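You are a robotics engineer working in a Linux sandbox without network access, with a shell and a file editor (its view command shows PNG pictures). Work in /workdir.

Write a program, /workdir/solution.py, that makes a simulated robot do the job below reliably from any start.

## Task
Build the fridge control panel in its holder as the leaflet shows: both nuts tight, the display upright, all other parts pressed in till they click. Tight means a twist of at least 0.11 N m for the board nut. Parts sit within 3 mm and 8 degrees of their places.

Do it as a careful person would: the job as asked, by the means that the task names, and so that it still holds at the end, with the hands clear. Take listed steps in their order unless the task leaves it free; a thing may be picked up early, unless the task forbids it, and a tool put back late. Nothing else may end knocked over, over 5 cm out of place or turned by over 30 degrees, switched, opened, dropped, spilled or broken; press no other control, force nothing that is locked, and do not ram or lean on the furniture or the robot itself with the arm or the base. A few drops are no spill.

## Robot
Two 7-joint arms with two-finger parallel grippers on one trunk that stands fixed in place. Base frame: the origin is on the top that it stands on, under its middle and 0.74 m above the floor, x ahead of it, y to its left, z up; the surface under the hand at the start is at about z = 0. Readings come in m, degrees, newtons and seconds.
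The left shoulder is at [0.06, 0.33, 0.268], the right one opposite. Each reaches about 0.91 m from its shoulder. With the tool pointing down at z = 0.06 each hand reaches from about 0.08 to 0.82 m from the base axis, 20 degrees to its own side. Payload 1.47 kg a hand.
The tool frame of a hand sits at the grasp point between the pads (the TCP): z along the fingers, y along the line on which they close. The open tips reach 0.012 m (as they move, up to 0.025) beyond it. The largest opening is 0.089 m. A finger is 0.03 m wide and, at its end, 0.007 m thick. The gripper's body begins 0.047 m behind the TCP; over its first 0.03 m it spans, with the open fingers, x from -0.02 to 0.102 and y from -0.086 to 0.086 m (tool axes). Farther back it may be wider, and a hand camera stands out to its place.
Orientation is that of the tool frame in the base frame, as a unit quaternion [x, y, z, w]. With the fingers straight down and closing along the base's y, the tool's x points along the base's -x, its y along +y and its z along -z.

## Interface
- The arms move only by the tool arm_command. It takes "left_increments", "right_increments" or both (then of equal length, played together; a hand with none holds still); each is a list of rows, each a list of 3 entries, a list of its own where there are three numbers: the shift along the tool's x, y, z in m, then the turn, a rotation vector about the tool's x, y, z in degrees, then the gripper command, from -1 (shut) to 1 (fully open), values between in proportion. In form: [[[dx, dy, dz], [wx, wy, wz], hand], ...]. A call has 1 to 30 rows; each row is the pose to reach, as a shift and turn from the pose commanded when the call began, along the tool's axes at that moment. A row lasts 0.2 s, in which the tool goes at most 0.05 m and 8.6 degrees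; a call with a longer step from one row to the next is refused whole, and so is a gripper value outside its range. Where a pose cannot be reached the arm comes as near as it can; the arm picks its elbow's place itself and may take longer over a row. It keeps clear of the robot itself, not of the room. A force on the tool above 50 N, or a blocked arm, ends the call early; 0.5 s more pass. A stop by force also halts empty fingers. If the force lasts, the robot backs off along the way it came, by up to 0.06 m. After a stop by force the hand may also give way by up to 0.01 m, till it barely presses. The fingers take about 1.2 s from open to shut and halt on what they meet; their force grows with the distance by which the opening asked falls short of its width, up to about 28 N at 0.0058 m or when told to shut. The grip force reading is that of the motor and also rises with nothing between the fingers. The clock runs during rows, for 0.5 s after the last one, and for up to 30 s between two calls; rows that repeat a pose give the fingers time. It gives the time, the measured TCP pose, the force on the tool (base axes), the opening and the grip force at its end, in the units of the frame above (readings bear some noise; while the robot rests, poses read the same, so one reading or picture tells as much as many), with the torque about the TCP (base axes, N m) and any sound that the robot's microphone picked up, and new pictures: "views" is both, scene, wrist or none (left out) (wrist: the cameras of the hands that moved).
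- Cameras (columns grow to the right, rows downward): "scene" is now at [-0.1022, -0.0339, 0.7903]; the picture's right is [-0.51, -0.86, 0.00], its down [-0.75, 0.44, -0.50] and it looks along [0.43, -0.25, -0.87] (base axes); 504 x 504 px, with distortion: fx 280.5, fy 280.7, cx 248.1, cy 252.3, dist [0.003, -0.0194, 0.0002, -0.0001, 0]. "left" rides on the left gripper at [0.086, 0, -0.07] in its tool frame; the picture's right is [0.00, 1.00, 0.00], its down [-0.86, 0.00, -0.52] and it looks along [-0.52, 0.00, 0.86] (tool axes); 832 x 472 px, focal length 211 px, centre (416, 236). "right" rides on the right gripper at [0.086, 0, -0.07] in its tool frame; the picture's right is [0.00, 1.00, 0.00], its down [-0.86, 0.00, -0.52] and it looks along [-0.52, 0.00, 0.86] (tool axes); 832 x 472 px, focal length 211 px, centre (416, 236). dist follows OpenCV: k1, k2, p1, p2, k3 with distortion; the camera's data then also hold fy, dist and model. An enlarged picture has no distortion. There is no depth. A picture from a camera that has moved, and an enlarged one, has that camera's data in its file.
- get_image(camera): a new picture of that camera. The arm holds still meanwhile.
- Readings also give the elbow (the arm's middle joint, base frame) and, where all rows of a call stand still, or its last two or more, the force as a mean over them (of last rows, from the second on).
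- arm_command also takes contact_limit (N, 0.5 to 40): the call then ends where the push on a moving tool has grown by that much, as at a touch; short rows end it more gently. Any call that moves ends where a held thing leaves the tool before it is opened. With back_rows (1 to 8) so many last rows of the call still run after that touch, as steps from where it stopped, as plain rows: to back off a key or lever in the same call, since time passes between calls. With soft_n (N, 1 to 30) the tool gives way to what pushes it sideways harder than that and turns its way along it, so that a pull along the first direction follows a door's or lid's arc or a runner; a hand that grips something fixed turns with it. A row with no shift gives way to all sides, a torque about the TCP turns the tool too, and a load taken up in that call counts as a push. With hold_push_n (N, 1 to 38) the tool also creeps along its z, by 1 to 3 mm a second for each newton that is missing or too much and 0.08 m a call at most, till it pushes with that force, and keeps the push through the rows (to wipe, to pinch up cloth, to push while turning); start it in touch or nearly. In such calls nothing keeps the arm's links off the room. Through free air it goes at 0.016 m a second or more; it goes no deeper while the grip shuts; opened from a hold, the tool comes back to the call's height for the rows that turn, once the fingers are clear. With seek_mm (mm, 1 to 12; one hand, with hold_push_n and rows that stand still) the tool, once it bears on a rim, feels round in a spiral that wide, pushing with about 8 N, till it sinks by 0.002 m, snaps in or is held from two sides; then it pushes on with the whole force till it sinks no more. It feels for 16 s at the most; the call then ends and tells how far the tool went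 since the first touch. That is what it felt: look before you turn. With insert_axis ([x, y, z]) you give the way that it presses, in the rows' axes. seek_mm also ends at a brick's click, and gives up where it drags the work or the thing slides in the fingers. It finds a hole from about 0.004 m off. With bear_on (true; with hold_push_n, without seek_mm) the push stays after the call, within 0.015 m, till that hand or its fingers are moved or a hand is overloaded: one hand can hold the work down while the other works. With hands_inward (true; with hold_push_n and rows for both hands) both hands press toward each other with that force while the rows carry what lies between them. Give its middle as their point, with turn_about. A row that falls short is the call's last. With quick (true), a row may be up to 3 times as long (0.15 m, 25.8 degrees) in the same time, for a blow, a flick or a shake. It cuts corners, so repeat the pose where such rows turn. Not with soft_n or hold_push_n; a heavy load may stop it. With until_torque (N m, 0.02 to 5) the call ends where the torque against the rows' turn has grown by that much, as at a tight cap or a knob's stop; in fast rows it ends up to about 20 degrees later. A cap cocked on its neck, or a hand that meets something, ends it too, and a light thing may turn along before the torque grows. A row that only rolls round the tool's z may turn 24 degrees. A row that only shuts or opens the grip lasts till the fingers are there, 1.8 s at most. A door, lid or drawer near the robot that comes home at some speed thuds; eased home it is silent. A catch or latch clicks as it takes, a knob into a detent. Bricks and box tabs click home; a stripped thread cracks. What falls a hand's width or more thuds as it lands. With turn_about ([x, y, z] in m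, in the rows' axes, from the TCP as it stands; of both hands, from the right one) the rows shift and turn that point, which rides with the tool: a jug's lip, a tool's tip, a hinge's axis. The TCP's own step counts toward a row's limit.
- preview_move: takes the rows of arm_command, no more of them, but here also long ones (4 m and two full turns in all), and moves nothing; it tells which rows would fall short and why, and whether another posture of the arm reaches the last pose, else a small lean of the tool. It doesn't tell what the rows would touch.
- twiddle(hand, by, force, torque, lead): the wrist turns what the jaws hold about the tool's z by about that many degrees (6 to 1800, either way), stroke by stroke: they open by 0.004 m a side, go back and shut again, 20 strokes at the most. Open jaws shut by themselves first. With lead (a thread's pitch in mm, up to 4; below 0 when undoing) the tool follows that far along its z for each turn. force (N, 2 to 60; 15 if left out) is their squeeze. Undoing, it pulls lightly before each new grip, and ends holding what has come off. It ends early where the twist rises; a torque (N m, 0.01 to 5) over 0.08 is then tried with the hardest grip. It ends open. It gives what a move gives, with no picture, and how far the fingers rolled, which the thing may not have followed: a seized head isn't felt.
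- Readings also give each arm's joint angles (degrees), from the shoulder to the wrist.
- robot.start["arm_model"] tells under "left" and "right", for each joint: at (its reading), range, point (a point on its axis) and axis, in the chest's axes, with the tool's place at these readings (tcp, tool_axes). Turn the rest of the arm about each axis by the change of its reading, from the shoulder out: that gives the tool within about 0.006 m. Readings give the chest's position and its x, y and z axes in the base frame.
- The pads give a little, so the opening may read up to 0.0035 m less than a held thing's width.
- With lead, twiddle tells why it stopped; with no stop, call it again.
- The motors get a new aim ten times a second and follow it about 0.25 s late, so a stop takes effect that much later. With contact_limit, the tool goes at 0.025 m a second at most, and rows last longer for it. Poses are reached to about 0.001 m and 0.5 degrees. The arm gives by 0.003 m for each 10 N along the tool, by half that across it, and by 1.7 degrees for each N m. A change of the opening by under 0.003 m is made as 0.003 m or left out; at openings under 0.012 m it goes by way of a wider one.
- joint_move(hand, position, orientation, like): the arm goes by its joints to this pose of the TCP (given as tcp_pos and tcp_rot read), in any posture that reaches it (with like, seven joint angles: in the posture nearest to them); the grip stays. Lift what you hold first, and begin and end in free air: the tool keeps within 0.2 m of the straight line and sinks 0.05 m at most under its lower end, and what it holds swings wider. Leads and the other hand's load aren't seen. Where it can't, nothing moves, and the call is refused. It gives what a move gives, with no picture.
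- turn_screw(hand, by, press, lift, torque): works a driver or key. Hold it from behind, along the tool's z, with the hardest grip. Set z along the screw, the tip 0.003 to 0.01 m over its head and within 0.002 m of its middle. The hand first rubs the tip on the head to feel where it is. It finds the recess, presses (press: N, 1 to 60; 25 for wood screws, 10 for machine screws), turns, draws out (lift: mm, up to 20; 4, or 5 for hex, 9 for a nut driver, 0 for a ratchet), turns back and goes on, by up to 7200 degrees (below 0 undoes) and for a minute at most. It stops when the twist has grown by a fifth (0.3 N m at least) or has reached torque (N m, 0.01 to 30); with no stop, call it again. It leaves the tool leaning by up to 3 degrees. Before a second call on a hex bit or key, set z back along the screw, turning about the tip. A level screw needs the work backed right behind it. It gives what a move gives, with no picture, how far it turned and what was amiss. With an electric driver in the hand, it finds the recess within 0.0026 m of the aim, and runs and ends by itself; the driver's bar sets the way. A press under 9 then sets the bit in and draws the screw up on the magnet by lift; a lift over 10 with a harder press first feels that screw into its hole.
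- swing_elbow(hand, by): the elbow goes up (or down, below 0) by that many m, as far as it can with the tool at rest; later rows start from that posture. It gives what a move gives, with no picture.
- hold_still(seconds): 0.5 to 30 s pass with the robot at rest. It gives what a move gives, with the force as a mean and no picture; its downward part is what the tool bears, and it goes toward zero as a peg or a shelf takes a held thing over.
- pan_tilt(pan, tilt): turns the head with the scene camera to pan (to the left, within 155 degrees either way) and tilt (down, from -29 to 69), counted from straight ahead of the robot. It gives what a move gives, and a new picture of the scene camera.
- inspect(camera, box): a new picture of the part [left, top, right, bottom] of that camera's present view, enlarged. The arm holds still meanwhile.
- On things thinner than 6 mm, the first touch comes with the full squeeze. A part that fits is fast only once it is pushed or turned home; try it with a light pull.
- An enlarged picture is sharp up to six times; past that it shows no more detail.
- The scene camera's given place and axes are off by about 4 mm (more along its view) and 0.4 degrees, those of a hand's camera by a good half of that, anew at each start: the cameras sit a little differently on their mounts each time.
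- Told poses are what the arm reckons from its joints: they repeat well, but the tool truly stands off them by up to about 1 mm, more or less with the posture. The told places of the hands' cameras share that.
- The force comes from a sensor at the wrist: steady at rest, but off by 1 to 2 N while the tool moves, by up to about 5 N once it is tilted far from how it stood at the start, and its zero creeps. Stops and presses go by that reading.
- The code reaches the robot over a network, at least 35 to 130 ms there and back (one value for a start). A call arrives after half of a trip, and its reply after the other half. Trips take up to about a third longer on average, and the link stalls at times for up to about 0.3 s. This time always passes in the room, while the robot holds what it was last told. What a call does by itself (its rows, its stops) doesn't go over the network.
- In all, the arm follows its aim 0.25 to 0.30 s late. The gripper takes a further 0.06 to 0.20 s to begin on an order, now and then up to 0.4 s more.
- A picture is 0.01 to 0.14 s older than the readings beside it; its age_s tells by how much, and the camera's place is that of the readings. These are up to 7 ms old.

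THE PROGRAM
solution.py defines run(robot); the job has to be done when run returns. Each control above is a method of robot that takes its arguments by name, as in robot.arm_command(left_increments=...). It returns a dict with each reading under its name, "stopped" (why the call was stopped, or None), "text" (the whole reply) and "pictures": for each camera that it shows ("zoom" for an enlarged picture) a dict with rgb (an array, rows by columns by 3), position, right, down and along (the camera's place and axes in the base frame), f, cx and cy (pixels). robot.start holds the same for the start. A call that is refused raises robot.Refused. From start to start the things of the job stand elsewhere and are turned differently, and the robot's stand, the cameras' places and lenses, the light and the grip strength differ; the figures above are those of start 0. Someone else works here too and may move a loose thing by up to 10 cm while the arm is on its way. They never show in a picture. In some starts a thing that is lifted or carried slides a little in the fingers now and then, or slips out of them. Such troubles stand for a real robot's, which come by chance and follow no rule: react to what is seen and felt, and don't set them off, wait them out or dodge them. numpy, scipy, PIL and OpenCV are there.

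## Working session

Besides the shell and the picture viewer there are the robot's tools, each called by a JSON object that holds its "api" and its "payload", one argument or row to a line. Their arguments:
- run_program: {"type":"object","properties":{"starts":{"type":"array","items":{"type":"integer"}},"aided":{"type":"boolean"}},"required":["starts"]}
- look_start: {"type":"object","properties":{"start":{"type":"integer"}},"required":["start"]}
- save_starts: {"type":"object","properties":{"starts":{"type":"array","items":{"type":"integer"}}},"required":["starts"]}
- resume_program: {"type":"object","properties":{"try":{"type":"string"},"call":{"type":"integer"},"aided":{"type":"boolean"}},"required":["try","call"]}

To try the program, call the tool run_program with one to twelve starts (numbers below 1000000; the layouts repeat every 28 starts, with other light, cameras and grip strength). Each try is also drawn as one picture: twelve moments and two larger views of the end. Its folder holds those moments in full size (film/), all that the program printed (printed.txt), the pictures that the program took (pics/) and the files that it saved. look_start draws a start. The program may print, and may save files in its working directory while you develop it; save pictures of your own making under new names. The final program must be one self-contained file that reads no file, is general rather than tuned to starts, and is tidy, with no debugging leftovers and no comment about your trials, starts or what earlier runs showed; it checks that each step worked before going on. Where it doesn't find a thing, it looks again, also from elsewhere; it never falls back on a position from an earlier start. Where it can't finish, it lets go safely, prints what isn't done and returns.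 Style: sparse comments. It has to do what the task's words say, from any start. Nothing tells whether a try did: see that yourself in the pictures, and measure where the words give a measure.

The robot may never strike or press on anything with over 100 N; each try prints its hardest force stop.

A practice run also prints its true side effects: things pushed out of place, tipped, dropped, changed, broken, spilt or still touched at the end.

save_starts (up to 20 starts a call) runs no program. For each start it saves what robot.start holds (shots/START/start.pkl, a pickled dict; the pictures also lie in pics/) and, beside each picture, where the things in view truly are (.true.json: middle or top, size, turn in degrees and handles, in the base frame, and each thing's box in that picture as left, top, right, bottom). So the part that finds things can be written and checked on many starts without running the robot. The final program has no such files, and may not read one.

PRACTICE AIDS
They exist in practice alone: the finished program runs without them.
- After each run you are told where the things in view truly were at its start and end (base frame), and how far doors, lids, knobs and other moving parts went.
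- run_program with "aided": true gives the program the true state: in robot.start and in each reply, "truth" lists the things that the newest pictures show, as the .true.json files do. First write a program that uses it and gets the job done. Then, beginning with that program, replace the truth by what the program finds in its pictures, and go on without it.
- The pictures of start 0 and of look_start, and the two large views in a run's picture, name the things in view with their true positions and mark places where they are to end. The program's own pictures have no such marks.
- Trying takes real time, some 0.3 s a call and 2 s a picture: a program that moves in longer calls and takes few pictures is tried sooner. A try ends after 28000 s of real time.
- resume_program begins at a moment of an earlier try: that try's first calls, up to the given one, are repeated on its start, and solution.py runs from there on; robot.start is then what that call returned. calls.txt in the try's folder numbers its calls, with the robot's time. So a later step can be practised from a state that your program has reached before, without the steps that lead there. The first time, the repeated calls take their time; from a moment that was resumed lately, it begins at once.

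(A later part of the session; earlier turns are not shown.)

```bash
cd /workdir; cat src/14_kinds.py src/15_find.py
```

```text
def hue_of(rgb):
    """Hue in degrees from red toward yellow, and saturation."""
    red, green, blue = np.moveaxis(rgb / (rgb.sum(-1, keepdims=True) + 15), -1, 0)
    across, along = (red + green) / 2 - blue, 0.866 * (red - green)
    return np.degrees(np.arctan2(across, along)), np.hypot(across, along)


def coloured(hue, width, strong, too_strong=9.0):
    def likeness(rgb, _cell):
        found, saturation = hue_of(rgb)
        match = np.exp(-(wrap(found - hue, 360) / width) ** 2 - (saturation / too_strong) ** 4)
        return match * np.clip(1.4 * saturation / strong - 0.4, 0, 1)
    return likeness


def black(rgb, cell):
    light = rgb.mean(2) + 5
    around = cv2.morphologyEx(light, cv2.MORPH_CLOSE, np.ones((int(0.02 / cell) * 2 + 1,) * 2))
    return np.clip(np.log(around / light) / 0.7 - 0.15, 0, 1) * np.clip(2 - hue_of(rgb)[1] / 0.09, 0, 1)


def cream(rgb, _cell):
    hue, saturation = hue_of(rgb)
    return np.clip(saturation * np.sin(np.radians(hue)) / 0.035, -1, 1.3) * np.exp(-(saturation / 0.08) ** 4)


def digits(rgb, cell):
    dark = black(rgb, cell)
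    return np.minimum(dark + 2 * cv2.blur(dark, (9, 9)) * coloured(140, 30, 0.08)(rgb, cell), 1)


def white(rgb, _cell):
    light = rgb.mean(2) + 5
    around = cv2.morphologyEx(light, cv2.MORPH_OPEN, np.ones((7, 7)))
    return np.clip(np.log(light / around) / 0.3, 0, 1) * np.clip(2 - hue_of(rgb)[1] / 0.04, 0, 1)


@dataclass(eq=False)
class Kind:
    """A sort of thing; all lengths are in mm.

    turns: in how many ways it looks the same, 0 if round. rim: the wall of a hollow thing.
    grips: for each, the width between the pads, their place along it, and the height of their tips.
    tipping: the grip by which a thing that has fallen over is given a quarter turn.
    """
    name: str
    shape: Shape
    size: tuple
    likeness: object
    turns: int = 0
    grips: list = ()
    rim: float = 0.0
    foot: float = 0.0
    posts: tuple = ()
    tipping: tuple = None

    @property
    def long(self):
        return self.size[0] > 100

    @property
    def height(self):
        return self.size[2] * MM

    def corners(self, more=0.0):
        length, width = np.array(self.size[:2]) * MM / 2 + more
        return np.array(list(itertools.product((-length, length), (-width, width), (0, self.height))))

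    def screen(self, more):
        return Shape().solid(rectangle(0, 0, self.size[0] + 2 * more, self.size[1] + 2 * more), -1, self.size[2] + more / 2)


def quarter_turns(kind, count):
    """How a thing stands on the bench after quarter turns, each of which takes its +x side down."""
    R = turn(EY * count * np.pi / 2)
    return Pose(EZ * (np.abs(R[2]) @ kind.size) * MM / 2, R) @ Pose(-EZ * kind.height / 2)


def fallen(kind, count):
    """A small thing that has gone over its long edge: by two quarter turns it is upside down, by three on its side."""
    across = Pose(R=turn(EZ * np.pi / 2))
    frame = quarter_turns(replace(kind, size=np.abs(across.R) @ kind.size), count) @ across
    length, width, height = np.abs(frame.R) @ kind.size
    turns, tipping = (kind.turns and max(kind.turns, 2), (0, height - 5.5)) if count == 2 else (1, (5.5 - length / 2, height / 2))
    return Kind(kind.name, Shape(kind.shape.spacing).add(kind.shape, frame).done(), (length, width, height), kind.likeness,
                turns, [(width, 0, height / 2 - 3.5)], tipping=(width, *tipping))


HOLDER = Kind('holder', holder_shape(), (342, 78, 20), coloured(50, 20, 0.07, 0.2), 1, rim=8,
              posts=((0, 310, 47, 26), (-138, 6, 6, 39), (138, 6, 6, 39)))
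BOARD = Kind('board', board_shape(), (300, 42, 2), coloured(177, 22, 0.1), 1, [(30.1, 4, 3), (26.1, -62, 3), (11.5, 78, 3)],
             foot=12, posts=((78, 64, 12, 26), (-98, 41, 14, 14), (-18, 114, 30, 7)))
COVER = Kind('cover', cover_shape(), (320, 56, 34), cream, 1, [(56, 0, 21), (56, -70, 21), (56, 70, 21)])
FUSE_REST = Kind('fuse rest', fuse_rest_shape(), (50, 30, 14), coloured(50, 20, 0.07, 0.18), 2)
FUSE = Kind('fuse', fuse_shape(), (32, 6.2, 6), white, 2, [(6.2, 0, -0.5)])
DISPLAY = Kind('display', display_shape(), (48, 24, 18), digits, 1, [(24, 0, 8)])
RELAY = Kind('relay', relay_shape(), (20, 20, 18), coloured(-104, 9, 0.2), 4, [(20, 0, 8)])
BUZZER = Kind('buzzer', round_shape(16, 17, -BRIGHT), (16, 16, 17), black, 0, [(16, 0, 8)])
NUT = Kind('nut', nut_shape(), (20, 20, 11), coloured(71, 9, 0.2), 0, [(20, 0, 3)])
CAPS = [Kind(f'{name} cap', round_shape(15, 16, colour), (15, 15, 16), likeness, 0, [(15, 0, 8.5)])
        for name, colour, likeness in (('orange', ORANGE, coloured(52, 11, 0.25)), ('blue', BLUE, coloured(-117, 9, 0.2)),
                                       ('green', GREEN, coloured(150, 18, 0.16)))]
FORMS = {kind.name: (kind, fallen(kind, 3), fallen(kind, 2)) for kind in (DISPLAY, RELAY, BUZZER, NUT, *CAPS)}
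PLATE, LEAFLET = plate_shape(), leaflet_shape()
STUD = Shape(1.0).prism(circle(0, 0, 5.1, 24), 0, 10.3, -GREEN, foot=False, bevel=0.2).done()
STEM = Shape(1.0).patch(circle(0, 0, 5, 24), 0, BRIGHT).done()
NUT_PAIR = Shape(1.0).add(NUT.shape, Pose((STUDS[0] * MM, 0, 28.5 * MM))).add(NUT.shape, Pose((STUDS[1] * MM, 0, 28.5 * MM))).done()
HALF_TURN = Pose(R=turn(EZ * np.pi))


# ---------------------------------------------------------------- finding things on the bench

def ground(xs, ys, z):
    return np.stack([*np.meshgrid(xs, ys, indexing='ij'), np.full((len(xs), len(ys)), z)], -1)


def bench_tint(view, wall):
    points = ground(np.arange(0.1, 0.5, 0.005), np.arange(wall + 0.03, wall + 0.65, 0.005), 0)
    return grey_tint(view.sample(view.project(points))[view.shows(points)])


def find_wall(view):
    """The y of the foot of the wall on the right: a long straight step from light to dark."""
    ys = np.arange(-0.3, -0.95, -0.002)
    points = ground(np.arange(0, 0.56, 0.01), ys, 0)
    light, seen = np.log(view.sample(view.project(points)).mean(2) + 8), view.shows(points)
    seen = seen[:, :-5] & seen[:, 5:]
    votes = (np.clip((light[:, :-5] - light[:, 5:]) / 0.2, 0, 1) * seen).sum(0)
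    long = np.flatnonzero(votes > np.maximum(0.8 * seen.sum(0), 24))
    return ys[long[0]] - 0.012 if len(long) else None


def find_leaflet(views, holder):
    """The foot of the leaflet, which stands behind the holder."""
    search = [(0.021, 0.003), (0.045, 0.003), (0.14, 0.02)]
    fits = [fit_pose(views, LEAFLET, Pose.flat(holder.p[0] + x, holder.p[1] + y, 0, -np.pi / 2), spread=(0.05, 0.1, 0.2),
                     search=search, reach=(3 * MM, 2 * MM))
            for x in (0.18, 0.22, 0.26) for y in (-0.085, 0, 0.085)]
    pose, fit = max(fits, key=lambda found: found[1].score)
    return pose if fit.score > 0.3 else None


def plan(views, xs, ys, z, measure, frame=Pose()):
    """A measure of the colours on a level plane of a frame, as a mean over the views that see each spot."""
    points = frame(ground(xs, ys, z))
    total, weights = np.zeros((2, len(xs), len(ys)), np.float32)
    for view in views:
        weight = cv2.resize(view.shows(points[::3, ::3]).astype(np.float32), (len(ys), len(xs)))
        weight /= ((points - view.camera.p) ** 2).sum(-1) ** 2
        total += weight * measure(view.sample(view.project(points)), xs[1] - xs[0])
        weights += weight
    return total / (weights + 1e-6)


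def stencil(kind, yaw, cell):
    """Positive on a thing's footprint, negative round it."""
    half = np.array(kind.size[:2]) / 2
    span = int((np.hypot(*half) + 14) * MM / cell)
    local = ground(*[np.arange(-span, span + 1) * cell / MM] * 2, 0) @ turn(EZ * yaw)
    beyond = (np.abs(local[..., :2]) - half).max(-1) if kind.turns else np.linalg.norm(local, axis=-1) - half[0]
    core = (beyond < 0) & (beyond > -(kind.rim or 99))
    ring = ((beyond > 5) & (beyond < 12)) | ((kind.rim > 0) & (beyond < -kind.rim - 6))
    return (core / core.sum() - ring / ring.sum()).astype(np.float32)


def candidates(views, kind, low, high, count):
    """Poses at which the views show a patch of the thing's colour and size, with their strength."""
    cell = (3 if kind.long else 2) * MM
    xs, ys = np.arange(low[0], high[0], cell), np.arange(low[1], high[1], cell)
    fused = plan(views, xs, ys, kind.foot * MM + kind.height * (0.8 if kind.long else 0.5), kind.likeness)
    yaws = np.radians(np.arange(0, 180 / max(kind.turns / 2, 1), 2 if kind.long else 15) if kind.turns else [0])
    scores = np.array([cv2.filter2D(fused, -1, stencil(kind, yaw, cell), borderType=cv2.BORDER_CONSTANT) for yaw in yaws])
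    best = scores.max(0)
    for _ in range(count):
        i, j = np.unravel_index(best.argmax(), best.shape)
        if best[i, j] < 0.12:
            return
        yield Pose.flat(xs[i], ys[j], 0, yaws[scores[:, i, j].argmax()]), best[i, j]
        best[np.hypot(*np.meshgrid(xs - xs[i], ys - ys[j], indexing='ij')) < 0.3 * sum(kind.size[:2]) * MM + 0.008] = 0


def propped(views, kind, pose):
    """Lifts and pitches a long thing till its colour matches in all views."""
    weights = stencil(kind, 0, 3 * MM)
    xs, used = (np.arange(len(weights)) - len(weights) // 2) * 3 * MM, weights.any(0)

    def posed(x):
        return pose @ Pose(x[:3] * 0.012, turn(EZ * x[3] * 0.07) @ turn(EY * x[4] * 0.07))

    def mismatch(x):
        return -(plan(views, xs, xs[used], kind.height, kind.likeness, posed(x)) * weights[:, used]).sum()

    simplex = np.vstack([np.zeros(5), np.eye(5)]) + [0, 0, 1, 0, 0]
    return posed(minimize(mismatch, simplex[0], method='Nelder-Mead', options={'initial_simplex': simplex, 'xatol': 0.03}).x)


def refine(views, kind, pose, slack):
    """Fits a thing that lies within slack of a pose."""
    if not kind.long:
        search = [(slack, 0.7 * MM)] * 2 + [(min(40 * slack, 0.2) * bool(kind.turns), 0.04)]
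        return fit_pose(views, kind.shape, pose, spread=(2 * slack, 2 * slack, 0.2 if kind.turns else 1e-6), search=search)
    free, spread = (FREE, (0.02, 0.02, 0.01, 0.15, 0.05, 0.05)) if kind is BOARD else (FLAT, (0.02, 0.02, 0.05))
    spans = {0: (2 * slack, MM), 1: (slack, MM), 5: (5 * slack, 0.006)}
    return fit_pose(views, kind.shape, pose, free, spread, [spans.get(axis, (0, 1)) for axis in free], Pose.flat(*pose.p, pose.yaw),
                    reach=np.array([2, 1.2, 0.7, 0.5]) * MM)


def lies(kind, pose):
    """The ways in which a thing may lie on a patch."""
    yaws = {1: (0, np.pi), 4: (0, 0.4, 0.8, 1.2)}.get(kind.turns, [0])
    rolls = (0, 0.35, -0.35) if kind is BOARD else [0]
    return [pose @ Pose(R=turn(EZ * yaw) @ turn(EX * roll)) for yaw in yaws for roll in rolls]


def best_fit(views, kind, poses, slack):
    return max((refine(views, kind, pose, slack) for pose in poses), key=lambda pair: pair[1].score + 0.3 * pair[1].share(MARK))


def find(views, kind, low, high):
    """The pose of the best match for a kind of thing, and how good it is."""
    found, worth = None, 0.0
    for pose, strength in candidates(views, kind, low, high, 5):
        if strength * 0.9 > worth:
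            if kind is BOARD:
                pose = propped(views, kind, pose)
            pose, fit = best_fit(views, kind, lies(kind, pose), 5 * MM)
            if fit.score > 0.4 and strength * fit.score > worth:
                found, worth = pose, strength * fit.score
    return found, worth


class Clutter:
    """How far each spot of the bench is from anything that does not look like bare bench."""
    CELL = 3 * MM

    def __init__(self, views, low, high):
        def odd(rgb, _cell):
            light = np.log(rgb.mean(2) + 10)
            return np.clip(np.maximum(hue_of(rgb)[1] / 0.04, np.abs(light - cv2.blur(light, (7, 7))) / 0.07) - 1, 0, 1)

        self.low = np.array(low)
        share = plan(views, np.arange(low[0], high[0], self.CELL), np.arange(low[1], high[1], self.CELL), 0.004, odd)
        taken = cv2.morphologyEx((share > 0.45).astype(np.uint8), cv2.MORPH_OPEN, np.ones((2, 2)))
        self.gaps = cv2.distanceTransform(1 - taken, cv2.DIST_L2, 5) * self.CELL

    def gap(self, points):
        cells = np.clip(np.rint((points[..., :2] - self.low) / self.CELL).astype(int), 0, np.subtract(self.gaps.shape, 1))
        return self.gaps[cells[..., 0], cells[..., 1]]
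```

```bash
cd /workdir; cat src/20_kinematics.py src/25_space.py
```

```text
# ---------------------------------------------------------------- the arms' reach and their clearance

ARM_BALLS = np.array([  # link, centre from the shoulder with all joints at zero, radius
    (0, 0, 0, -.262, .063), (0, 0, 0, -.23, .06), (0, 0, 0, -.185, .056), (0, 0, 0, -.13, .052), (1, 0, 0, -.07, .052), (1, 0, 0, 0, .058),
    (1, 0, .04, 0, .055), (2, 0, .09, 0, .052), (2, 0, .1, .06, .042), (2, 0, .09, .12, .048), (2, 0, .04, .125, .052),
    (2, 0, 0, .135, .055), (2, 0, 0, .185, .048), (3, 0, 0, .235, .048), (3, 0, 0, .293, .05),
    (3, .0525, 0, .293, .053), (3, .0525, -.04, .293, .05), (4, .0525, -.068, .293, .052), (4, .02, -.072, .345, .046),
    (4, -.025, -.068, .4, .052), (4, -.025, -.035, .405, .05), (4, -.025, 0, .405, .053), (4, -.025, 0, .46, .043),
    (5, -.025, 0, .51, .043), (5, -.025, -.02, .555, .043), (5, -.025, -.05, .595, .037), (5, -.025, -.05, .6355, .045),
    (6, -.025, 0, .6355, .045), (6, -.065, 0, .6355, .046), (6, -.101, 0, .635, .046), (6, -.101, 0, .67, .043)])
HAND_BALLS = np.array([  # in the tool frame
    (0, 0, -.17, .052), (0, 0, -.13, .042), (0, .018, -.095, .036), (0, -.018, -.095, .036), (0, .027, -.065, .024),
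    (0, -.027, -.065, .024), (0, 0, -.065, .024), (-.043, 0, -.099, .027), (.091, 0, -.082, .021), (.06, 0, -.102, .012)])
BODY = len(HAND_BALLS) + 6
FEET = np.array([(.07, .33, .062, .066), (.07, -.33, .062, .066)])  # the room that the robot keeps round the arms' feet


def tip_depth(opening):
    """How far the finger tips reach beyond the TCP."""
    return np.sqrt(0.055 ** 2 - ((opening - 0.018) / 2) ** 2) - 0.0299


def hand_balls(opening):
    """The hand's body, which makes up the first BODY balls, and its fingers."""
    knuckle = [(0, .011, -.046, .013), (0, .022, -.057, .013), (0, .03, -.068, .013)]
    finger = [(x, .0035, -z, .0035) for x in (-.0115, -.0033, .005, .0132) for z in (.0035, .009)]
    finger += [(x, .0055, -z, .0055) for x in (-.0095, .001, .0112) for z in (.016, .024, .032)]
    parts = [np.array(part) + [0, opening / 2, tip_depth(opening), 0] for part in (knuckle, finger)]
    return np.vstack([HAND_BALLS] + [part * [1, side, 1, 1] for part in parts for side in (1, -1)])


def retreat(position, rotation):
    """The way back from tool poses for each unit of height: straight up, but along the fingers by the foot of an arm."""
    near = np.linalg.norm(position[..., None, :2] - FEET[:, :2], axis=-1).min(-1, keepdims=True) < 0.13
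    return EZ - near * rotation[..., 2] * [1, 1, 0]


def tool_down(yaw, lean=(0, 0)):
    """Fingers down and closing along the heading yaw + 90 degrees; the camera lies toward yaw.

    lean: by how much the wrist leans toward the base's x and y, in radians.
    """
    return turn([-lean[1], lean[0], 0]) @ turn(EZ * yaw) @ np.diag([1.0, -1, -1])


class Chain:
    """Kinematics of one arm, for many postures at once."""

    def __init__(self, start, side):
        model = start['arm_model'][side]
        chest = Pose(start['chest position'], np.array(start['chest axes']).T)
        self.points, self.axes = chest(model['point']), unit(np.array(model['axis']) @ chest.R.T)
        self.tool = chest @ Pose(model['tcp'], Rotation.from_matrix(np.array(model['tool_axes']).T).as_matrix())
        self.limits = np.radians(model['range']).T + [[0.04], [-0.04]]
        self.limits[1, 3] += 0.03
        self.zero = np.radians(model['at'])
        R, p = (v[0] for v in self.links(np.zeros((1, 7))))
        self.shoulder = self.points[1]
        self.link = ARM_BALLS[:, 0].astype(int)
        self.centres = np.einsum('nji,nj->ni', R[self.link], self.shoulder + ARM_BALLS[:, 1:4] - p[self.link])

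    def links(self, q):
        turns = turn(((q - self.zero)[..., None] * self.axes).reshape(-1, 3)).reshape(len(q), 7, 3, 3)
        R, p = np.empty((len(q), 8, 3, 3)), np.zeros((len(q), 8, 3))
        R[:, 0] = np.eye(3)
        for j, point in enumerate(self.points):
            R[:, j + 1] = R[:, j] @ turns[:, j]
            p[:, j + 1] = p[:, j] + R[:, j] @ point - R[:, j + 1] @ point
        return R, p

    def tcp(self, q):
        R, p = self.links(q)
        return R[:, 7] @ self.tool.p + p[:, 7], R[:, 7] @ self.tool.R

    def balls(self, q):
        R, p = self.links(q)
        centres = np.einsum('knij,nj->kni', R[:, self.link], self.centres) + p[:, self.link]
        return np.concatenate([centres, np.broadcast_to(ARM_BALLS[:, 4:], (len(q), len(self.link), 1))], 2)

    def reach(self, q, position, rotation, rounds=4):
        """Postures near q for the tool poses, what they miss by, and the way in which the elbow is free."""
        for count in range(rounds + 1):
            R, p = self.links(q)
            tcp = R[:, 7] @ self.tool.p + p[:, 7]
            miss = np.c_[position - tcp, 0.3 * turn_vector(rotation @ (R[:, 7] @ self.tool.R).transpose(0, 2, 1))]
            axes = np.einsum('knij,nj->kni', R[:, :7], self.axes)
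            points = np.einsum('knij,nj->kni', R[:, :7], self.points) + p[:, :7]
            rates = np.concatenate([np.cross(axes, tcp[:, None] - points), 0.3 * axes], 2)
            if count == rounds:
                return q, np.linalg.norm(miss, axis=1), np.linalg.svd(rates)[0][:, :, 6]
            step = (rates @ np.linalg.solve(rates.transpose(0, 2, 1) @ rates + 2e-5 * np.eye(6), miss[..., None]))[..., 0]
            q = np.clip(q + step * 0.5 / np.maximum(np.abs(step).max(1, keepdims=True), 0.5), *self.limits)


@dataclass
class Block:
    """A box to keep clear of."""
    pose: Pose
    half: np.ndarray

    @staticmethod
    def between(low, high, frame=Pose()):
        return Block(frame @ Pose(np.add(low, high) / 2), np.subtract(high, low) / 2)

    def balls(self, radius):
        counts = np.ceil(self.half / radius).astype(int)
        axes = [np.linspace(-1, 1, n + (n > 1)) * max(h - radius, 0) for h, n in zip(self.half, counts)]
        centres = self.pose(list(itertools.product(*axes)))
        return np.c_[centres, np.full(len(centres), radius)]


def block_gaps(balls, blocks):
    """For each ball, its gap to the nearest block."""
    flat = balls.reshape(-1, 4)
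    low, high = flat[:, :3].min(0), flat[:, :3].max(0)
    gaps = np.full(len(flat), 0.2)
    for block in blocks:
        extent = np.abs(block.pose.R) @ block.half + 0.12
        if (block.pose.p + extent > low).all() and (block.pose.p - extent < high).all():
            beyond = np.abs((flat[:, :3] - block.pose.p) @ block.pose.R) - block.half
            outside = np.maximum(beyond, 0)
            distance = np.sqrt(np.einsum('ij,ij->i', outside, outside))
            inside = distance == 0
            distance[inside] = beyond[inside].max(1)
            gaps = np.minimum(gaps, distance - flat[:, 3])
    return gaps.reshape(balls.shape[:-1])


def ball_gaps(a, b):
    products = a[..., :3] @ np.swapaxes(b[..., :3], -1, -2)
    squares = (a[..., :3] ** 2).sum(-1)[..., None] + (b[..., :3] ** 2).sum(-1)[..., None, :] - 2 * products
    return (np.sqrt(np.maximum(squares, 0)) - a[..., 3:] - b[..., None, :, 3]).min((-1, -2))


class Space:
    """The free space of one arm with a given hand opening and load."""
    WEIGHTS = np.array([1, 1, 0.8, 0.8, 0.5, 0.5, 0.2])

    def __init__(self, chain, room, things, other, opening, load=None, air=0.0):
        self.chain, self.room, self.things, self.other, self.air = chain, room, things, other, air
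        self.hand = hand_balls(opening) if load is None else np.vstack([hand_balls(opening), load])
        self.margin = np.where(np.arange(len(self.hand)) < BODY, 0.006, 0.0025)

    def hand_at(self, position, rotation):
        centres = np.einsum('kij,nj->kni', rotation, self.hand[:, :3]) + position[:, None]
        return np.concatenate([centres, np.broadcast_to(self.hand[:, 3:], (*centres.shape[:2], 1))], 2)

    def hand_clearance(self, position, rotation):
        hand = self.hand_at(position, rotation)
        return (block_gaps(hand, self.room + self.things) - self.margin).min(1) - self.air

    def arm_clearance(self, q):
        arm, hand, link = self.chain.balls(q), self.hand_at(*self.chain.tcp(q)), self.chain.link
        body = hand[:, :BODY]
        return np.min([block_gaps(arm[:, link >= 2], self.room).min(1) - 0.014,
                       ball_gaps(np.concatenate([arm, body], 1), self.other) - 0.022,
                       ball_gaps(hand, self.other) - 0.004 - self.air,
                       ball_gaps(hand, arm[:, link <= 3]) - 0.004 - self.air,
                       ball_gaps(body, arm[:, link <= 3]) - 0.022,
                       ball_gaps(hand, FEET) - 0.004,
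                       ball_gaps(body, FEET) - 0.02,
                       ball_gaps(arm[:, link >= 5], arm[:, link <= 2]) - 0.022,
                       ball_gaps(arm[:, link == 4], arm[:, link <= 1]) - 0.008,
                       ball_gaps(body, arm[:, link == 4]) - 0.008], 0)

    def clearance(self, q):
        return np.minimum(self.arm_clearance(q), self.hand_clearance(*self.chain.tcp(q)))

    def strain(self, q):
        """How awkward postures are: near things, near joint limits, or with the elbow far out."""
        slack = np.minimum(q - self.chain.limits[0], self.chain.limits[1] - q)
        return ((np.maximum(0.03 - self.arm_clearance(q), 0) / 0.02) ** 2
                + (np.maximum(0.3 - slack, 0) ** 2).sum(1) * 6 + 0.1 * np.sin(q[:, 4]) ** 2 + 0.02 * q[:, 2] ** 2)

    def eased(self, q, position, rotation, steps=(0.12,)):
        """Postures for the tool poses near q, with the elbow swung to where it has more room."""
        q, miss, free = self.chain.reach(q, position, rotation)
        for step in steps:
            tries = np.clip(q + np.array([0, step, -step])[:, None, None] * free, *self.chain.limits).reshape(-1, 7)
            tries, miss, free = self.chain.reach(tries, np.tile(position, (3, 1)), np.tile(rotation, (3, 1, 1)), 2)
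            best = (self.strain(tries) + 2000 * miss).reshape(3, -1).argmin(0) * len(q) + np.arange(len(q))
            q, miss, free = tries[best], miss[best], free[best]
        return q, miss < 0.3 * MM

    def postures(self, poses, near):
        """Sound postures for the tool poses, and the index of the pose that each one reaches."""
        chain, none = self.chain, (np.zeros((0, 7)), np.zeros(0, int))
        position, rotation = np.array([pose.p for pose in poses]), np.array([pose.R for pose in poses])
        index = np.flatnonzero(self.hand_clearance(position, rotation) > 0) if poses else []
        if not len(index):
            return none
        seeds = [(out, lean, -out, 2.3, roll, pitch, 0)
                 for out, lean in ((0, 0), (-1, 0.4), (1, 0.4), (-1, -0.5), (1, -0.5))
                 for roll, pitch in ((0, 0.7), (2.6, -0.5), (-2.6, -0.5))]
        q, index = np.tile(np.vstack([seeds, near]), (len(index), 1)), np.repeat(index, len(seeds) + 1)
        position, rotation = position[index], rotation[index]
        offset = position - chain.shoulder
        q[:, 0] += np.arctan2(offset[:, 1], offset[:, 0]) * chain.axes[0, 2]
        q[len(seeds)::len(seeds) + 1] = near
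        for rounds in (0, 3, 3):
            q = chain.reach(q, position, rotation, rounds)[0]
            left = chain.tcp(q)[1].transpose(0, 2, 1) @ rotation
            roll = np.arctan2(left[:, 1, 0] - left[:, 0, 1], left[:, 0, 0] + left[:, 1, 1])
            q[:, 6] = np.clip(wrap(q[:, 6] + roll * np.sign(chain.axes[6] @ chain.tool.R[:, 2])), *chain.limits[:, 6])
        q, miss, _ = chain.reach(q, position, rotation, 6)
        near_enough = miss < 0.01
        if not near_enough.any():
            return none
        q, reached = self.eased(q[near_enough], position[near_enough], rotation[near_enough], (0.3, 0.3, 0.15))
        sound = reached & (self.clearance(q) > 0)
        return q[sound], index[near_enough][sound]

    def can_roll(self, q, angle):
        """Whether the wrist can roll both ways by an angle."""
        free = np.abs(q[:, 6]) + angle < self.chain.limits[1, 6]
        for share in (-1, -0.6, 0.6, 1):
            free &= self.clearance(q + np.eye(7)[6] * angle * share) > 0
        return free

    def approaches(self, poses, height, near, roll=0.0):
        """Postures from which the hand can sink by height onto tool poses, their strain, and the poses' indices."""
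        q, index = self.postures(poses, near)
        if not len(q):
            return q, np.zeros(0), index
        strain, sound = self.strain(q), self.can_roll(q, roll)
        position, rotation = self.chain.tcp(q)
        for share in (1 / 3, 2 / 3, 1):
            q, miss, _ = self.chain.reach(q, position + retreat(position, rotation) * height * share, rotation)
            sound &= (miss < 0.3 * MM) & (self.clearance(q) > 0)
        return q[sound], np.maximum(strain, self.strain(q))[sound], index[sound]

    def distance(self, a, b):
        return np.linalg.norm((a - b) * self.WEIGHTS, axis=-1)

    def passable(self, a, b, least=0.0):
        count = int(self.distance(a, b) / 0.025) + 2
        q = a + np.linspace(0, 1, count + 1)[1:, None] * (b - a)
        return all(self.clearance(part).min() >= least for part in (q[::-6], q))

    def waypoints(self, start, goal):
        """Postures with the hand on and above the straight line between two postures."""
        share, rise = (v.reshape(-1, 1) for v in np.meshgrid(np.linspace(0, 1, 5), (0, 0.02, 0.06, 0.14)))
        ends = self.chain.tcp(np.array([start, goal]))[0]
        q = start + share * (goal - start)
        q, reached = self.eased(q, ends[0] + share * (ends[1] - ends[0]) + rise * EZ, self.chain.tcp(q)[1], (0.2, 0.1))
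        return q[reached & (self.clearance(q) > 0)]

    def route(self, start, goal, generator):
        """Postures from start to goal with free straight joint moves between them, or None."""
        least = min(0.0, self.clearance(np.array([start, goal])).min() - 0.5 * MM)
        if self.passable(start, goal, least):
            return [goal]
        nodes = np.vstack([start, goal, self.waypoints(start, goal)])
        blocked, free = {(0, 1)}, set()
        for scatter in (0, 0.1, 0.2, 0.35, 0.5, 0.8):
            share = np.clip(generator.uniform(-0.2, 1.2, (200, 1)), 0, 1)
            fresh = start + share * (goal - start) + generator.normal(0, scatter, (200, 7))
            fresh = np.clip(fresh, *self.chain.limits)
            nodes = np.vstack([nodes, fresh[self.clearance(fresh) > 0.008][:60 if scatter else 0]])
            lengths = self.distance(nodes[:, None], nodes) + 0.15
            for _ in range(40):
                for i, j in blocked:
                    lengths[i, j] = lengths[j, i] = 0
                before = dijkstra(lengths ** 1.3, indices=1, return_predecessors=True)[1]
                if before[0] < 0:
                    break
                path = [0]
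                while path[-1] != 1:
                    path.append(before[path[-1]])
                for edge in zip(path, path[1:]):
                    if edge not in free and not self.passable(*nodes[list(edge)], least if min(edge) < 2 else 0.0):
                        blocked.add(edge)
                        break
                    free.add(edge)
                else:
                    return list(nodes[path[1:]])
        return None
```

```bash
cd /workdir; cat src/30_arm.py src/35_pilot.py src/40_bench.py
```

```text
# ---------------------------------------------------------------- driving an arm

FULL_OPENING = 0.0887
MOUNT_SPREAD = np.array([3, 3, 6, 5, 5, 5]) * MM


def straight(start, end, step=0.04, angle=0.12):
    """Evenly spaced poses after start, up to end."""
    change = start.step_to(end)
    count = int(max(np.linalg.norm(change[:3]) / step, np.linalg.norm(change[3:]) / angle)) + 1
    return [start.nudged(change * k / count) for k in range(1, count + 1)]


class Link:
    """The robot and its newest readings."""

    def __init__(self, robot):
        self.robot, self.readings, self.sounds = robot, dict(robot.start), []

    def call(self, name, **arguments):
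        try:
            reply = getattr(self.robot, name)(**arguments)
        except self.robot.Refused as refusal:
            raise Refusal(f'{name} was refused: {refusal}') from None
        self.readings.update(reply)
        if reply.get('heard'):
            self.sounds.append(str(reply['heard']))
        return reply


class Arm:
    def __init__(self, link, side):
        self.link, self.side = link, side
        self.chain = Chain(link.robot.start, side)
        self.grip = self.opening
        self.first = link.robot.start['pictures'][side]
        self.eye = self.tool.inv() @ camera_pose(self.first)
        self.mount, self.tint = np.zeros(6), np.ones(3)

    def reading(self, name):
        return np.array(self.link.readings[f'{self.side}_{name}'])

    @property
    def tool(self):
        return Pose(self.reading('tcp_pos'), Rotation.from_quat(self.reading('tcp_rot')).as_matrix())

    @property
    def joints(self):
        return np.radians(self.reading('joint angles'))

    @property
    def opening(self):
        return float(self.reading('opening'))

    def view(self, picture):
        tool = camera_pose(picture) @ self.eye.inv()
        screens = [(hand_screen(self.opening), tool), (Balls(self.chain.balls(self.joints[None])[0]), Pose())]
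        return View(picture, self.mount, self.tint, tool, screens)

    def enlarge(self, low, high):
        """A new picture that holds a box of the whole view."""
        size = np.array(self.first['rgb'].shape[1::-1])
        low, high = np.clip([low, high], 0, size)
        half = size / 2 * max(((high - low) / size).max(), 1 / 6)
        middle = np.clip((low + high) / 2, half, size - half)
        box = np.rint(np.r_[middle - half, middle + half]).astype(int).tolist()
        return self.view(self.link.call('inspect', camera=self.side, box=box)['pictures']['zoom'])

    def look(self, points):
        pixels = View(self.first).project(points, self.tool @ self.eye @ Pose().nudged(self.mount))
        return self.enlarge(pixels.min(0), pixels.max(0))

    def calibrate(self):
        """Finds how the camera sits on its mount from the sight of the fingers; tells whether it did."""
        sights = []
        for opening in (0.02, 0.05, FULL_OPENING):
            self.set_grip(opening)
            view = self.look(self.tool([(x, y, z) for x, z in ((-0.016, 0.03), (0.016, -0.015)) for y in (-0.06, 0.06)]))
            view.screens = []
            sights.append((view, finger_shape(self.opening), lambda x, view: (view.tool, view.mounted(x))))
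        search = [(5 * MM, MM), (5 * MM, MM), (12 * MM, 2 * MM)] + [(0, 1)] * 3
        fit = fit_edges(sights, np.zeros(6), MOUNT_SPREAD, search, np.array([1.2, 0.8, 0.5, 0.4, 0.3]) * MM)
        if fit.score > 0.4:
            self.mount = fit.x
        return fit.score > 0.4

    def balls(self):
        hand = hand_balls(self.opening)
        return np.vstack([self.chain.balls(self.joints[None])[0], np.c_[self.tool(hand[:, :3]), hand[:, 3]]])

    def command(self, rows, **options):
        """rows: a shift, a turn in degrees and an opening, in the tool's axes."""
        rows = [[np.array(shift, float).tolist(), np.array(degrees, float).tolist(),
                 float(np.clip(2 * opening / FULL_OPENING - 1, -1, 1))] for shift, degrees, opening in rows]
        return self.link.call('arm_command', **{f'{self.side}_increments': rows}, **options)

    def play(self, poses, **options):
        """Runs through tool poses, which count from the measured pose."""
        steps = [self.tool.inv() @ pose for pose in poses]
        return self.command([(step.p, np.degrees(turn_vector(step.R)), self.grip) for step in steps], **options)

    def move(self, pose, step=0.02, **options):
        distance = np.linalg.norm(pose.p - self.tool.p)
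        return self.play(straight(self.tool, pose, max(step, distance / 29)), **options)

    def settle(self, pose):
        """Goes to a pose as closely as the motors' steps allow."""
        for _ in range(4):
            self.move(pose)
            miss = np.abs(self.tool.step_to(pose))
            if miss[:2].max() < 0.6 * MM and miss[2] < MM and miss[3:].max() < 0.0055:
                return
        if miss[:3].max() > 2 * MM:
            raise Trouble(f'the {self.side} hand does not get to its place')

    def shift(self, by, step=0.02, **options):
        return self.move(self.tool.shifted(by), step, **options)

    def sink(self, depth, step=0.002, limit=4, back=EZ):
        """Goes down by depth or till it touches; returns how far it stopped short."""
        goal = self.tool.p[2] - depth
        self.shift(-back * depth, step, contact_limit=limit)
        return self.tool.p[2] - goal

    def rest(self, rows=2, **options):
        return self.play([self.tool] * rows, **options)

        self.grip = opening
        self.rest(3)

    def swing(self, posture):
        """Goes to a posture by the joints."""
        position, rotation = (v[0] for v in self.chain.tcp(posture[None]))
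        reply = self.link.call('joint_move', hand=self.side, position=position.tolist(),
                               orientation=Rotation.from_matrix(rotation).as_quat().tolist(),
                               like=np.degrees(posture).tolist())
        if reply['stopped']:
            raise Trouble(f'the {self.side} arm was stopped on its way')


@dataclass(eq=False)
class Thing:
    """pose is None while its place is not known; fitted tells that it is part of the panel; grip is the one in use."""
    kind: Kind
    pose: Pose = None
    fitted: bool = False
    grip: tuple = None

    @property
    def width(self):
        return self.grip[0] * MM

    def blocks(self, pose=None):
        posts = [(0, *self.kind.size), *self.kind.posts]
        return [Block((pose or self.pose) @ Pose((x * MM, 0, size[2] * MM / 2)), np.array(size) * MM / 2) for x, *size in posts]


class Pilot:
    """Moves the arms clear of the room, the things on the bench and each other."""

    def __init__(self, robot):
        self.link = Link(robot)
        self.left, self.right = Arm(self.link, 'left'), Arm(self.link, 'right')
        self.random = np.random.default_rng(1)
        self.room, self.things = [], []

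    def known(self, skip=()):
        return [thing for thing in self.things if thing.pose and thing not in skip]

    def other(self, arm):
        return self.left if arm is self.right else self.right

    def space(self, arm, skip=(), opening=None, load=None, air=0.0):
        """The arm's free space; with air, it is for travel and keeps above what may lie about unseen."""
        blocks = [block for thing in self.known(skip) for block in thing.blocks()]
        blocks += [Block.between((0.13, -2, 0), (2, 2, 0.022))] * bool(air)
        return Space(arm.chain, self.room, blocks, self.other(arm).balls(), arm.opening if opening is None else opening, load, air)

    def drive(self, arm, space, postures, check):
        """Goes through postures; tells whether the way stayed free."""
        for posture in postures:
            begin = arm.joints
            count = int(space.distance(begin, posture) / 0.6) + 1
            for k in range(1, count + 1):
                aim = begin + (posture - begin) * k / count
                if not space.passable(arm.joints, aim, min(0, *space.clearance(np.array([arm.joints, aim]))) - 3 * MM):
                    return False
                arm.swing(aim)
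                check()
        return True

    def travel(self, arm, space, goals, check=lambda: None):
        """Goes to the first of the postures to which there is a way; returns its index."""
        tried = []
        for index, goal in enumerate(goals):
            if len(tried) < 5 and all(space.distance(goal, before) > 0.3 for before in tried):
                tried.append(goal)
                for _ in range(3):
                    route = space.route(arm.joints, goal, self.random)
                    if route is None:
                        break
                    try:
                        if self.drive(arm, space, route, check):
                            return index
                    except Refusal:
                        break
        raise NoWay(f'there is no free way for the {arm.side} arm')

    def go(self, arm, poses):
        """Takes the empty hand to one of the tool poses."""
        space = self.space(arm, air=0.008)
        postures = space.postures(poses, arm.joints)[0]
        if not len(postures):
            raise Trouble(f'a place is out of reach of the {arm.side} arm')
        self.travel(arm, space, postures[np.argsort(space.strain(postures) + 0.5 * space.distance(postures, arm.joints))])


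# ---------------------------------------------------------------- getting to know the bench

POLE = Block.between((-0.15, -0.04, 0), (0.01, 0.04, 0.9))
LOOKOUTS = [  # x, distance from the wall, z, heading, lean
    (0.28, 0.2, 0.28, 180, 0.35), (0.28, 0.5, 0.28, 180, 0.35), (0.41, 0.5, 0.28, 180, 0), (0.41, 0.2, 0.28, 180, 0),
    (0.42, 0.3, 0.22, 90, 0), (0.42, 0.42, 0.22, -90, 0), (0.27, 0.55, 0.22, 90, 0), (0.27, 0.2, 0.22, 0, 0),
    (0.27, 0.4, 0.22, -90, 0)]
FUSE_IN_REST = Pose((0, 0, 11.8 * MM))


class Bench(Pilot):
    """What stands where."""

    def __init__(self, robot):
        super().__init__(robot)
        self.holder, self.board, self.cover, self.fuse_rest, self.fuse, self.display, self.relay, self.buzzer = self.things = [
            Thing(kind) for kind in (HOLDER, BOARD, COVER, FUSE_REST, FUSE, DISPLAY, RELAY, BUZZER)]
        self.nuts, self.caps = [Thing(NUT), Thing(NUT)], [Thing(kind) for kind in CAPS]
        self.things[-1:-1] = self.nuts + self.caps
        self.holder.fitted = True
        self.wall = self.leaflet = self.clutter = None
        self.active = self.left

    @property
    def area(self):
        return (0.03, self.wall + 0.005), (0.64, self.wall + 0.75)

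    def furnish(self):
        """Sets the room's blocks; what has not been seen yet counts as taken."""
        self.room = [Block.between((-1, -2, -1), (2, 2, -0.002)), Block.between((-2, -3, -1), (2, self.wall, 2)), POLE]
        if self.leaflet is None:
            self.room += [Block.between((0.56, -2, 0), (2, 2, 2)), Block.between((0.13, -2, 0), (2, 2, 0.16))]
            return
        beyond = self.area[1][1]
        self.room += [Block.between((-0.215, 0, -0.06), (0.215, 0.31, 0.002), self.leaflet @ LEAFLET_LEAN),
                      Block.between((self.leaflet.p[0] + 0.15, -2, 0), (2, 2, 2)),
                      Block.between((0.15, beyond + 0.02, 0), (2, 2, 0.16)),
                      Block.between((self.leaflet.p[0] - 0.02, beyond - 0.02, 0), (2, 2, 0.3))]

    def prepare(self):
        self.wall = find_wall(self.right.view(self.right.first))
        if self.wall is None:
            self.wall = find_wall(self.right.enlarge((0, 0), (500, 280)))
        if self.wall is None:
            raise GiveUp('the edge of the bench is not in sight')
        self.furnish()
        for arm in (self.left, self.right):
            arm.tint = bench_tint(arm.view(arm.first), self.wall)
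            if not arm.calibrate():
                self.go(arm, [Pose(arm.tool.p + (0, 0.03, 0.02), tool_down(np.pi, (0.4, 0)))])
                if not arm.calibrate():
                    raise GiveUp(f'the {arm.side} camera does not show its fingers')
        self.use(self.right)
        self.survey()

    def park(self, arm):
        ys = (0.33,) if arm is self.left else (self.wall + 0.13, self.wall + 0.18)
        self.go(arm, [Pose((x, y, 0.42), tool_down(np.pi)) for x in (0.33, 0.42) for y in ys])

    def use(self, arm):
        if arm is not self.active:
            self.park(self.active)
            self.active = arm

    def lookouts(self, near=None):
        """Pictures of the bench from above, those from near a point first."""
        self.use(self.right)
        self.right.set_grip(FULL_OPENING)
        poses = [Pose((x, self.wall + y, z), tool_down(np.radians(heading), (lean, 0))) for x, y, z, heading, lean in LOOKOUTS]
        if near is not None:
            poses[:4] = sorted(poses[:4], key=lambda pose: np.linalg.norm(pose.p[:2] - near[:2]))
        for pose in poses:
            try:
                self.go(self.right, [pose, pose.shifted((0.03, 0, 0.03))])
            except Trouble:
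                continue
            yield self.right.enlarge((156, 0), (676, 295)).behind([(Balls(np.vstack([POLE.balls(0.04), self.left.balls()])), Pose())])

    def screened(self, views, margin=4, skip=()):
        """The views without the leaflet and the things that are known."""
        screens = [(thing.kind.screen(margin), thing.pose) for thing in self.known(skip)]
        if self.leaflet:
            screens.append((Shape().solid(rectangle(0, 150, 430, 300), 0, 300), self.leaflet))
        return [view.behind(screens) for view in views]

    def detect(self, views, thing, least):
        if thing is self.fuse and self.fuse_rest.pose:
            pose, fit = refine(views, FUSE, self.fuse_rest.pose @ FUSE_IN_REST, 2.5 * MM)
            if fit.score > 0.4:
                thing.pose = pose
                return
        pose, worth = find(self.screened(views, skip=self.things if thing.kind.long else ()), thing.kind, *self.area)
        if worth > least:
            thing.pose = pose

    def survey(self):
        views = []
        for view in self.lookouts():
            views.append(view)
            if len(views) < 4:
                continue
            if not self.holder.pose:
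                self.detect(views, self.holder, 0.25)
                if not self.holder.pose:
                    continue
            self.leaflet = self.leaflet or find_leaflet(views[2:], self.holder.pose)
            for thing in self.things:
                if not thing.pose:
                    self.detect(views, thing, 0.2 if thing.kind.long else 0.28)
            if self.leaflet and all(thing.pose for thing in self.things):
                break
        if not self.leaflet:
            raise GiveUp('the holder or the leaflet is not in sight')
        self.clutter = Clutter(self.screened(views, 8), *self.area)
        self.furnish()

    def search(self, thing, near=None):
        """Looks for a thing that is not where it was."""
        wanted = [self.fuse_rest, thing] if thing is self.fuse else [thing]
        for each in wanted:
            each.pose = None
        views = []
        for view in self.lookouts(near):
            views.append(view)
            for each in wanted:
                if not each.pose and len(views) > each.kind.long:
                    self.detect(views, each, 0.4 if len(views) < 4 else 0.2)
            if thing.pose:
                return
        raise GiveUp(f'the {thing.kind.name} is nowhere to be seen')

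    def close_view(self, arm, points, skip):
        """A picture of points, without what other things hide."""
        near = [thing for thing in self.known(skip) if thing.kind.long or np.linalg.norm(thing.pose.p - points[0]) < 0.2]
        return arm.look(points).behind([(thing.kind.shape, thing.pose) for thing in near])

    def free_spots(self, thing, count):
        """Bare places of the bench near a thing, where the right hand works with ease."""
        low, high = self.area
        spots = ground(np.arange(0.12, 0.48, 0.01), np.arange(low[1] + 0.07, high[1] - 0.05, 0.01), 0).reshape(-1, 3)
        blocks = self.room[1:] + [block for other in self.known([thing]) for block in other.blocks()]
        gaps = np.minimum(self.clutter.gap(spots), block_gaps(np.c_[spots + EZ * MM, np.zeros(len(spots))], blocks))
        gaps -= thing.kind.size[0] * MM / 2
        radius, stretch = (np.linalg.norm((spots - arm.chain.shoulder)[:, :2], axis=1) for arm in (self.right, self.active))
        cost = np.linalg.norm(spots - thing.pose.p, axis=1) + 8 * np.maximum(0.035 - gaps, 0)
        cost += 5 * np.maximum(0.27 - radius, 0) + 5 * np.maximum(stretch - 0.6, 0)
        chosen = []
        for index in np.argsort(cost):
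            if len(chosen) < count and gaps[index] > 0.012 and all(np.linalg.norm(spots[index] - spot) > 0.035 for spot in chosen):
                chosen.append(spots[index])
        return chosen
```

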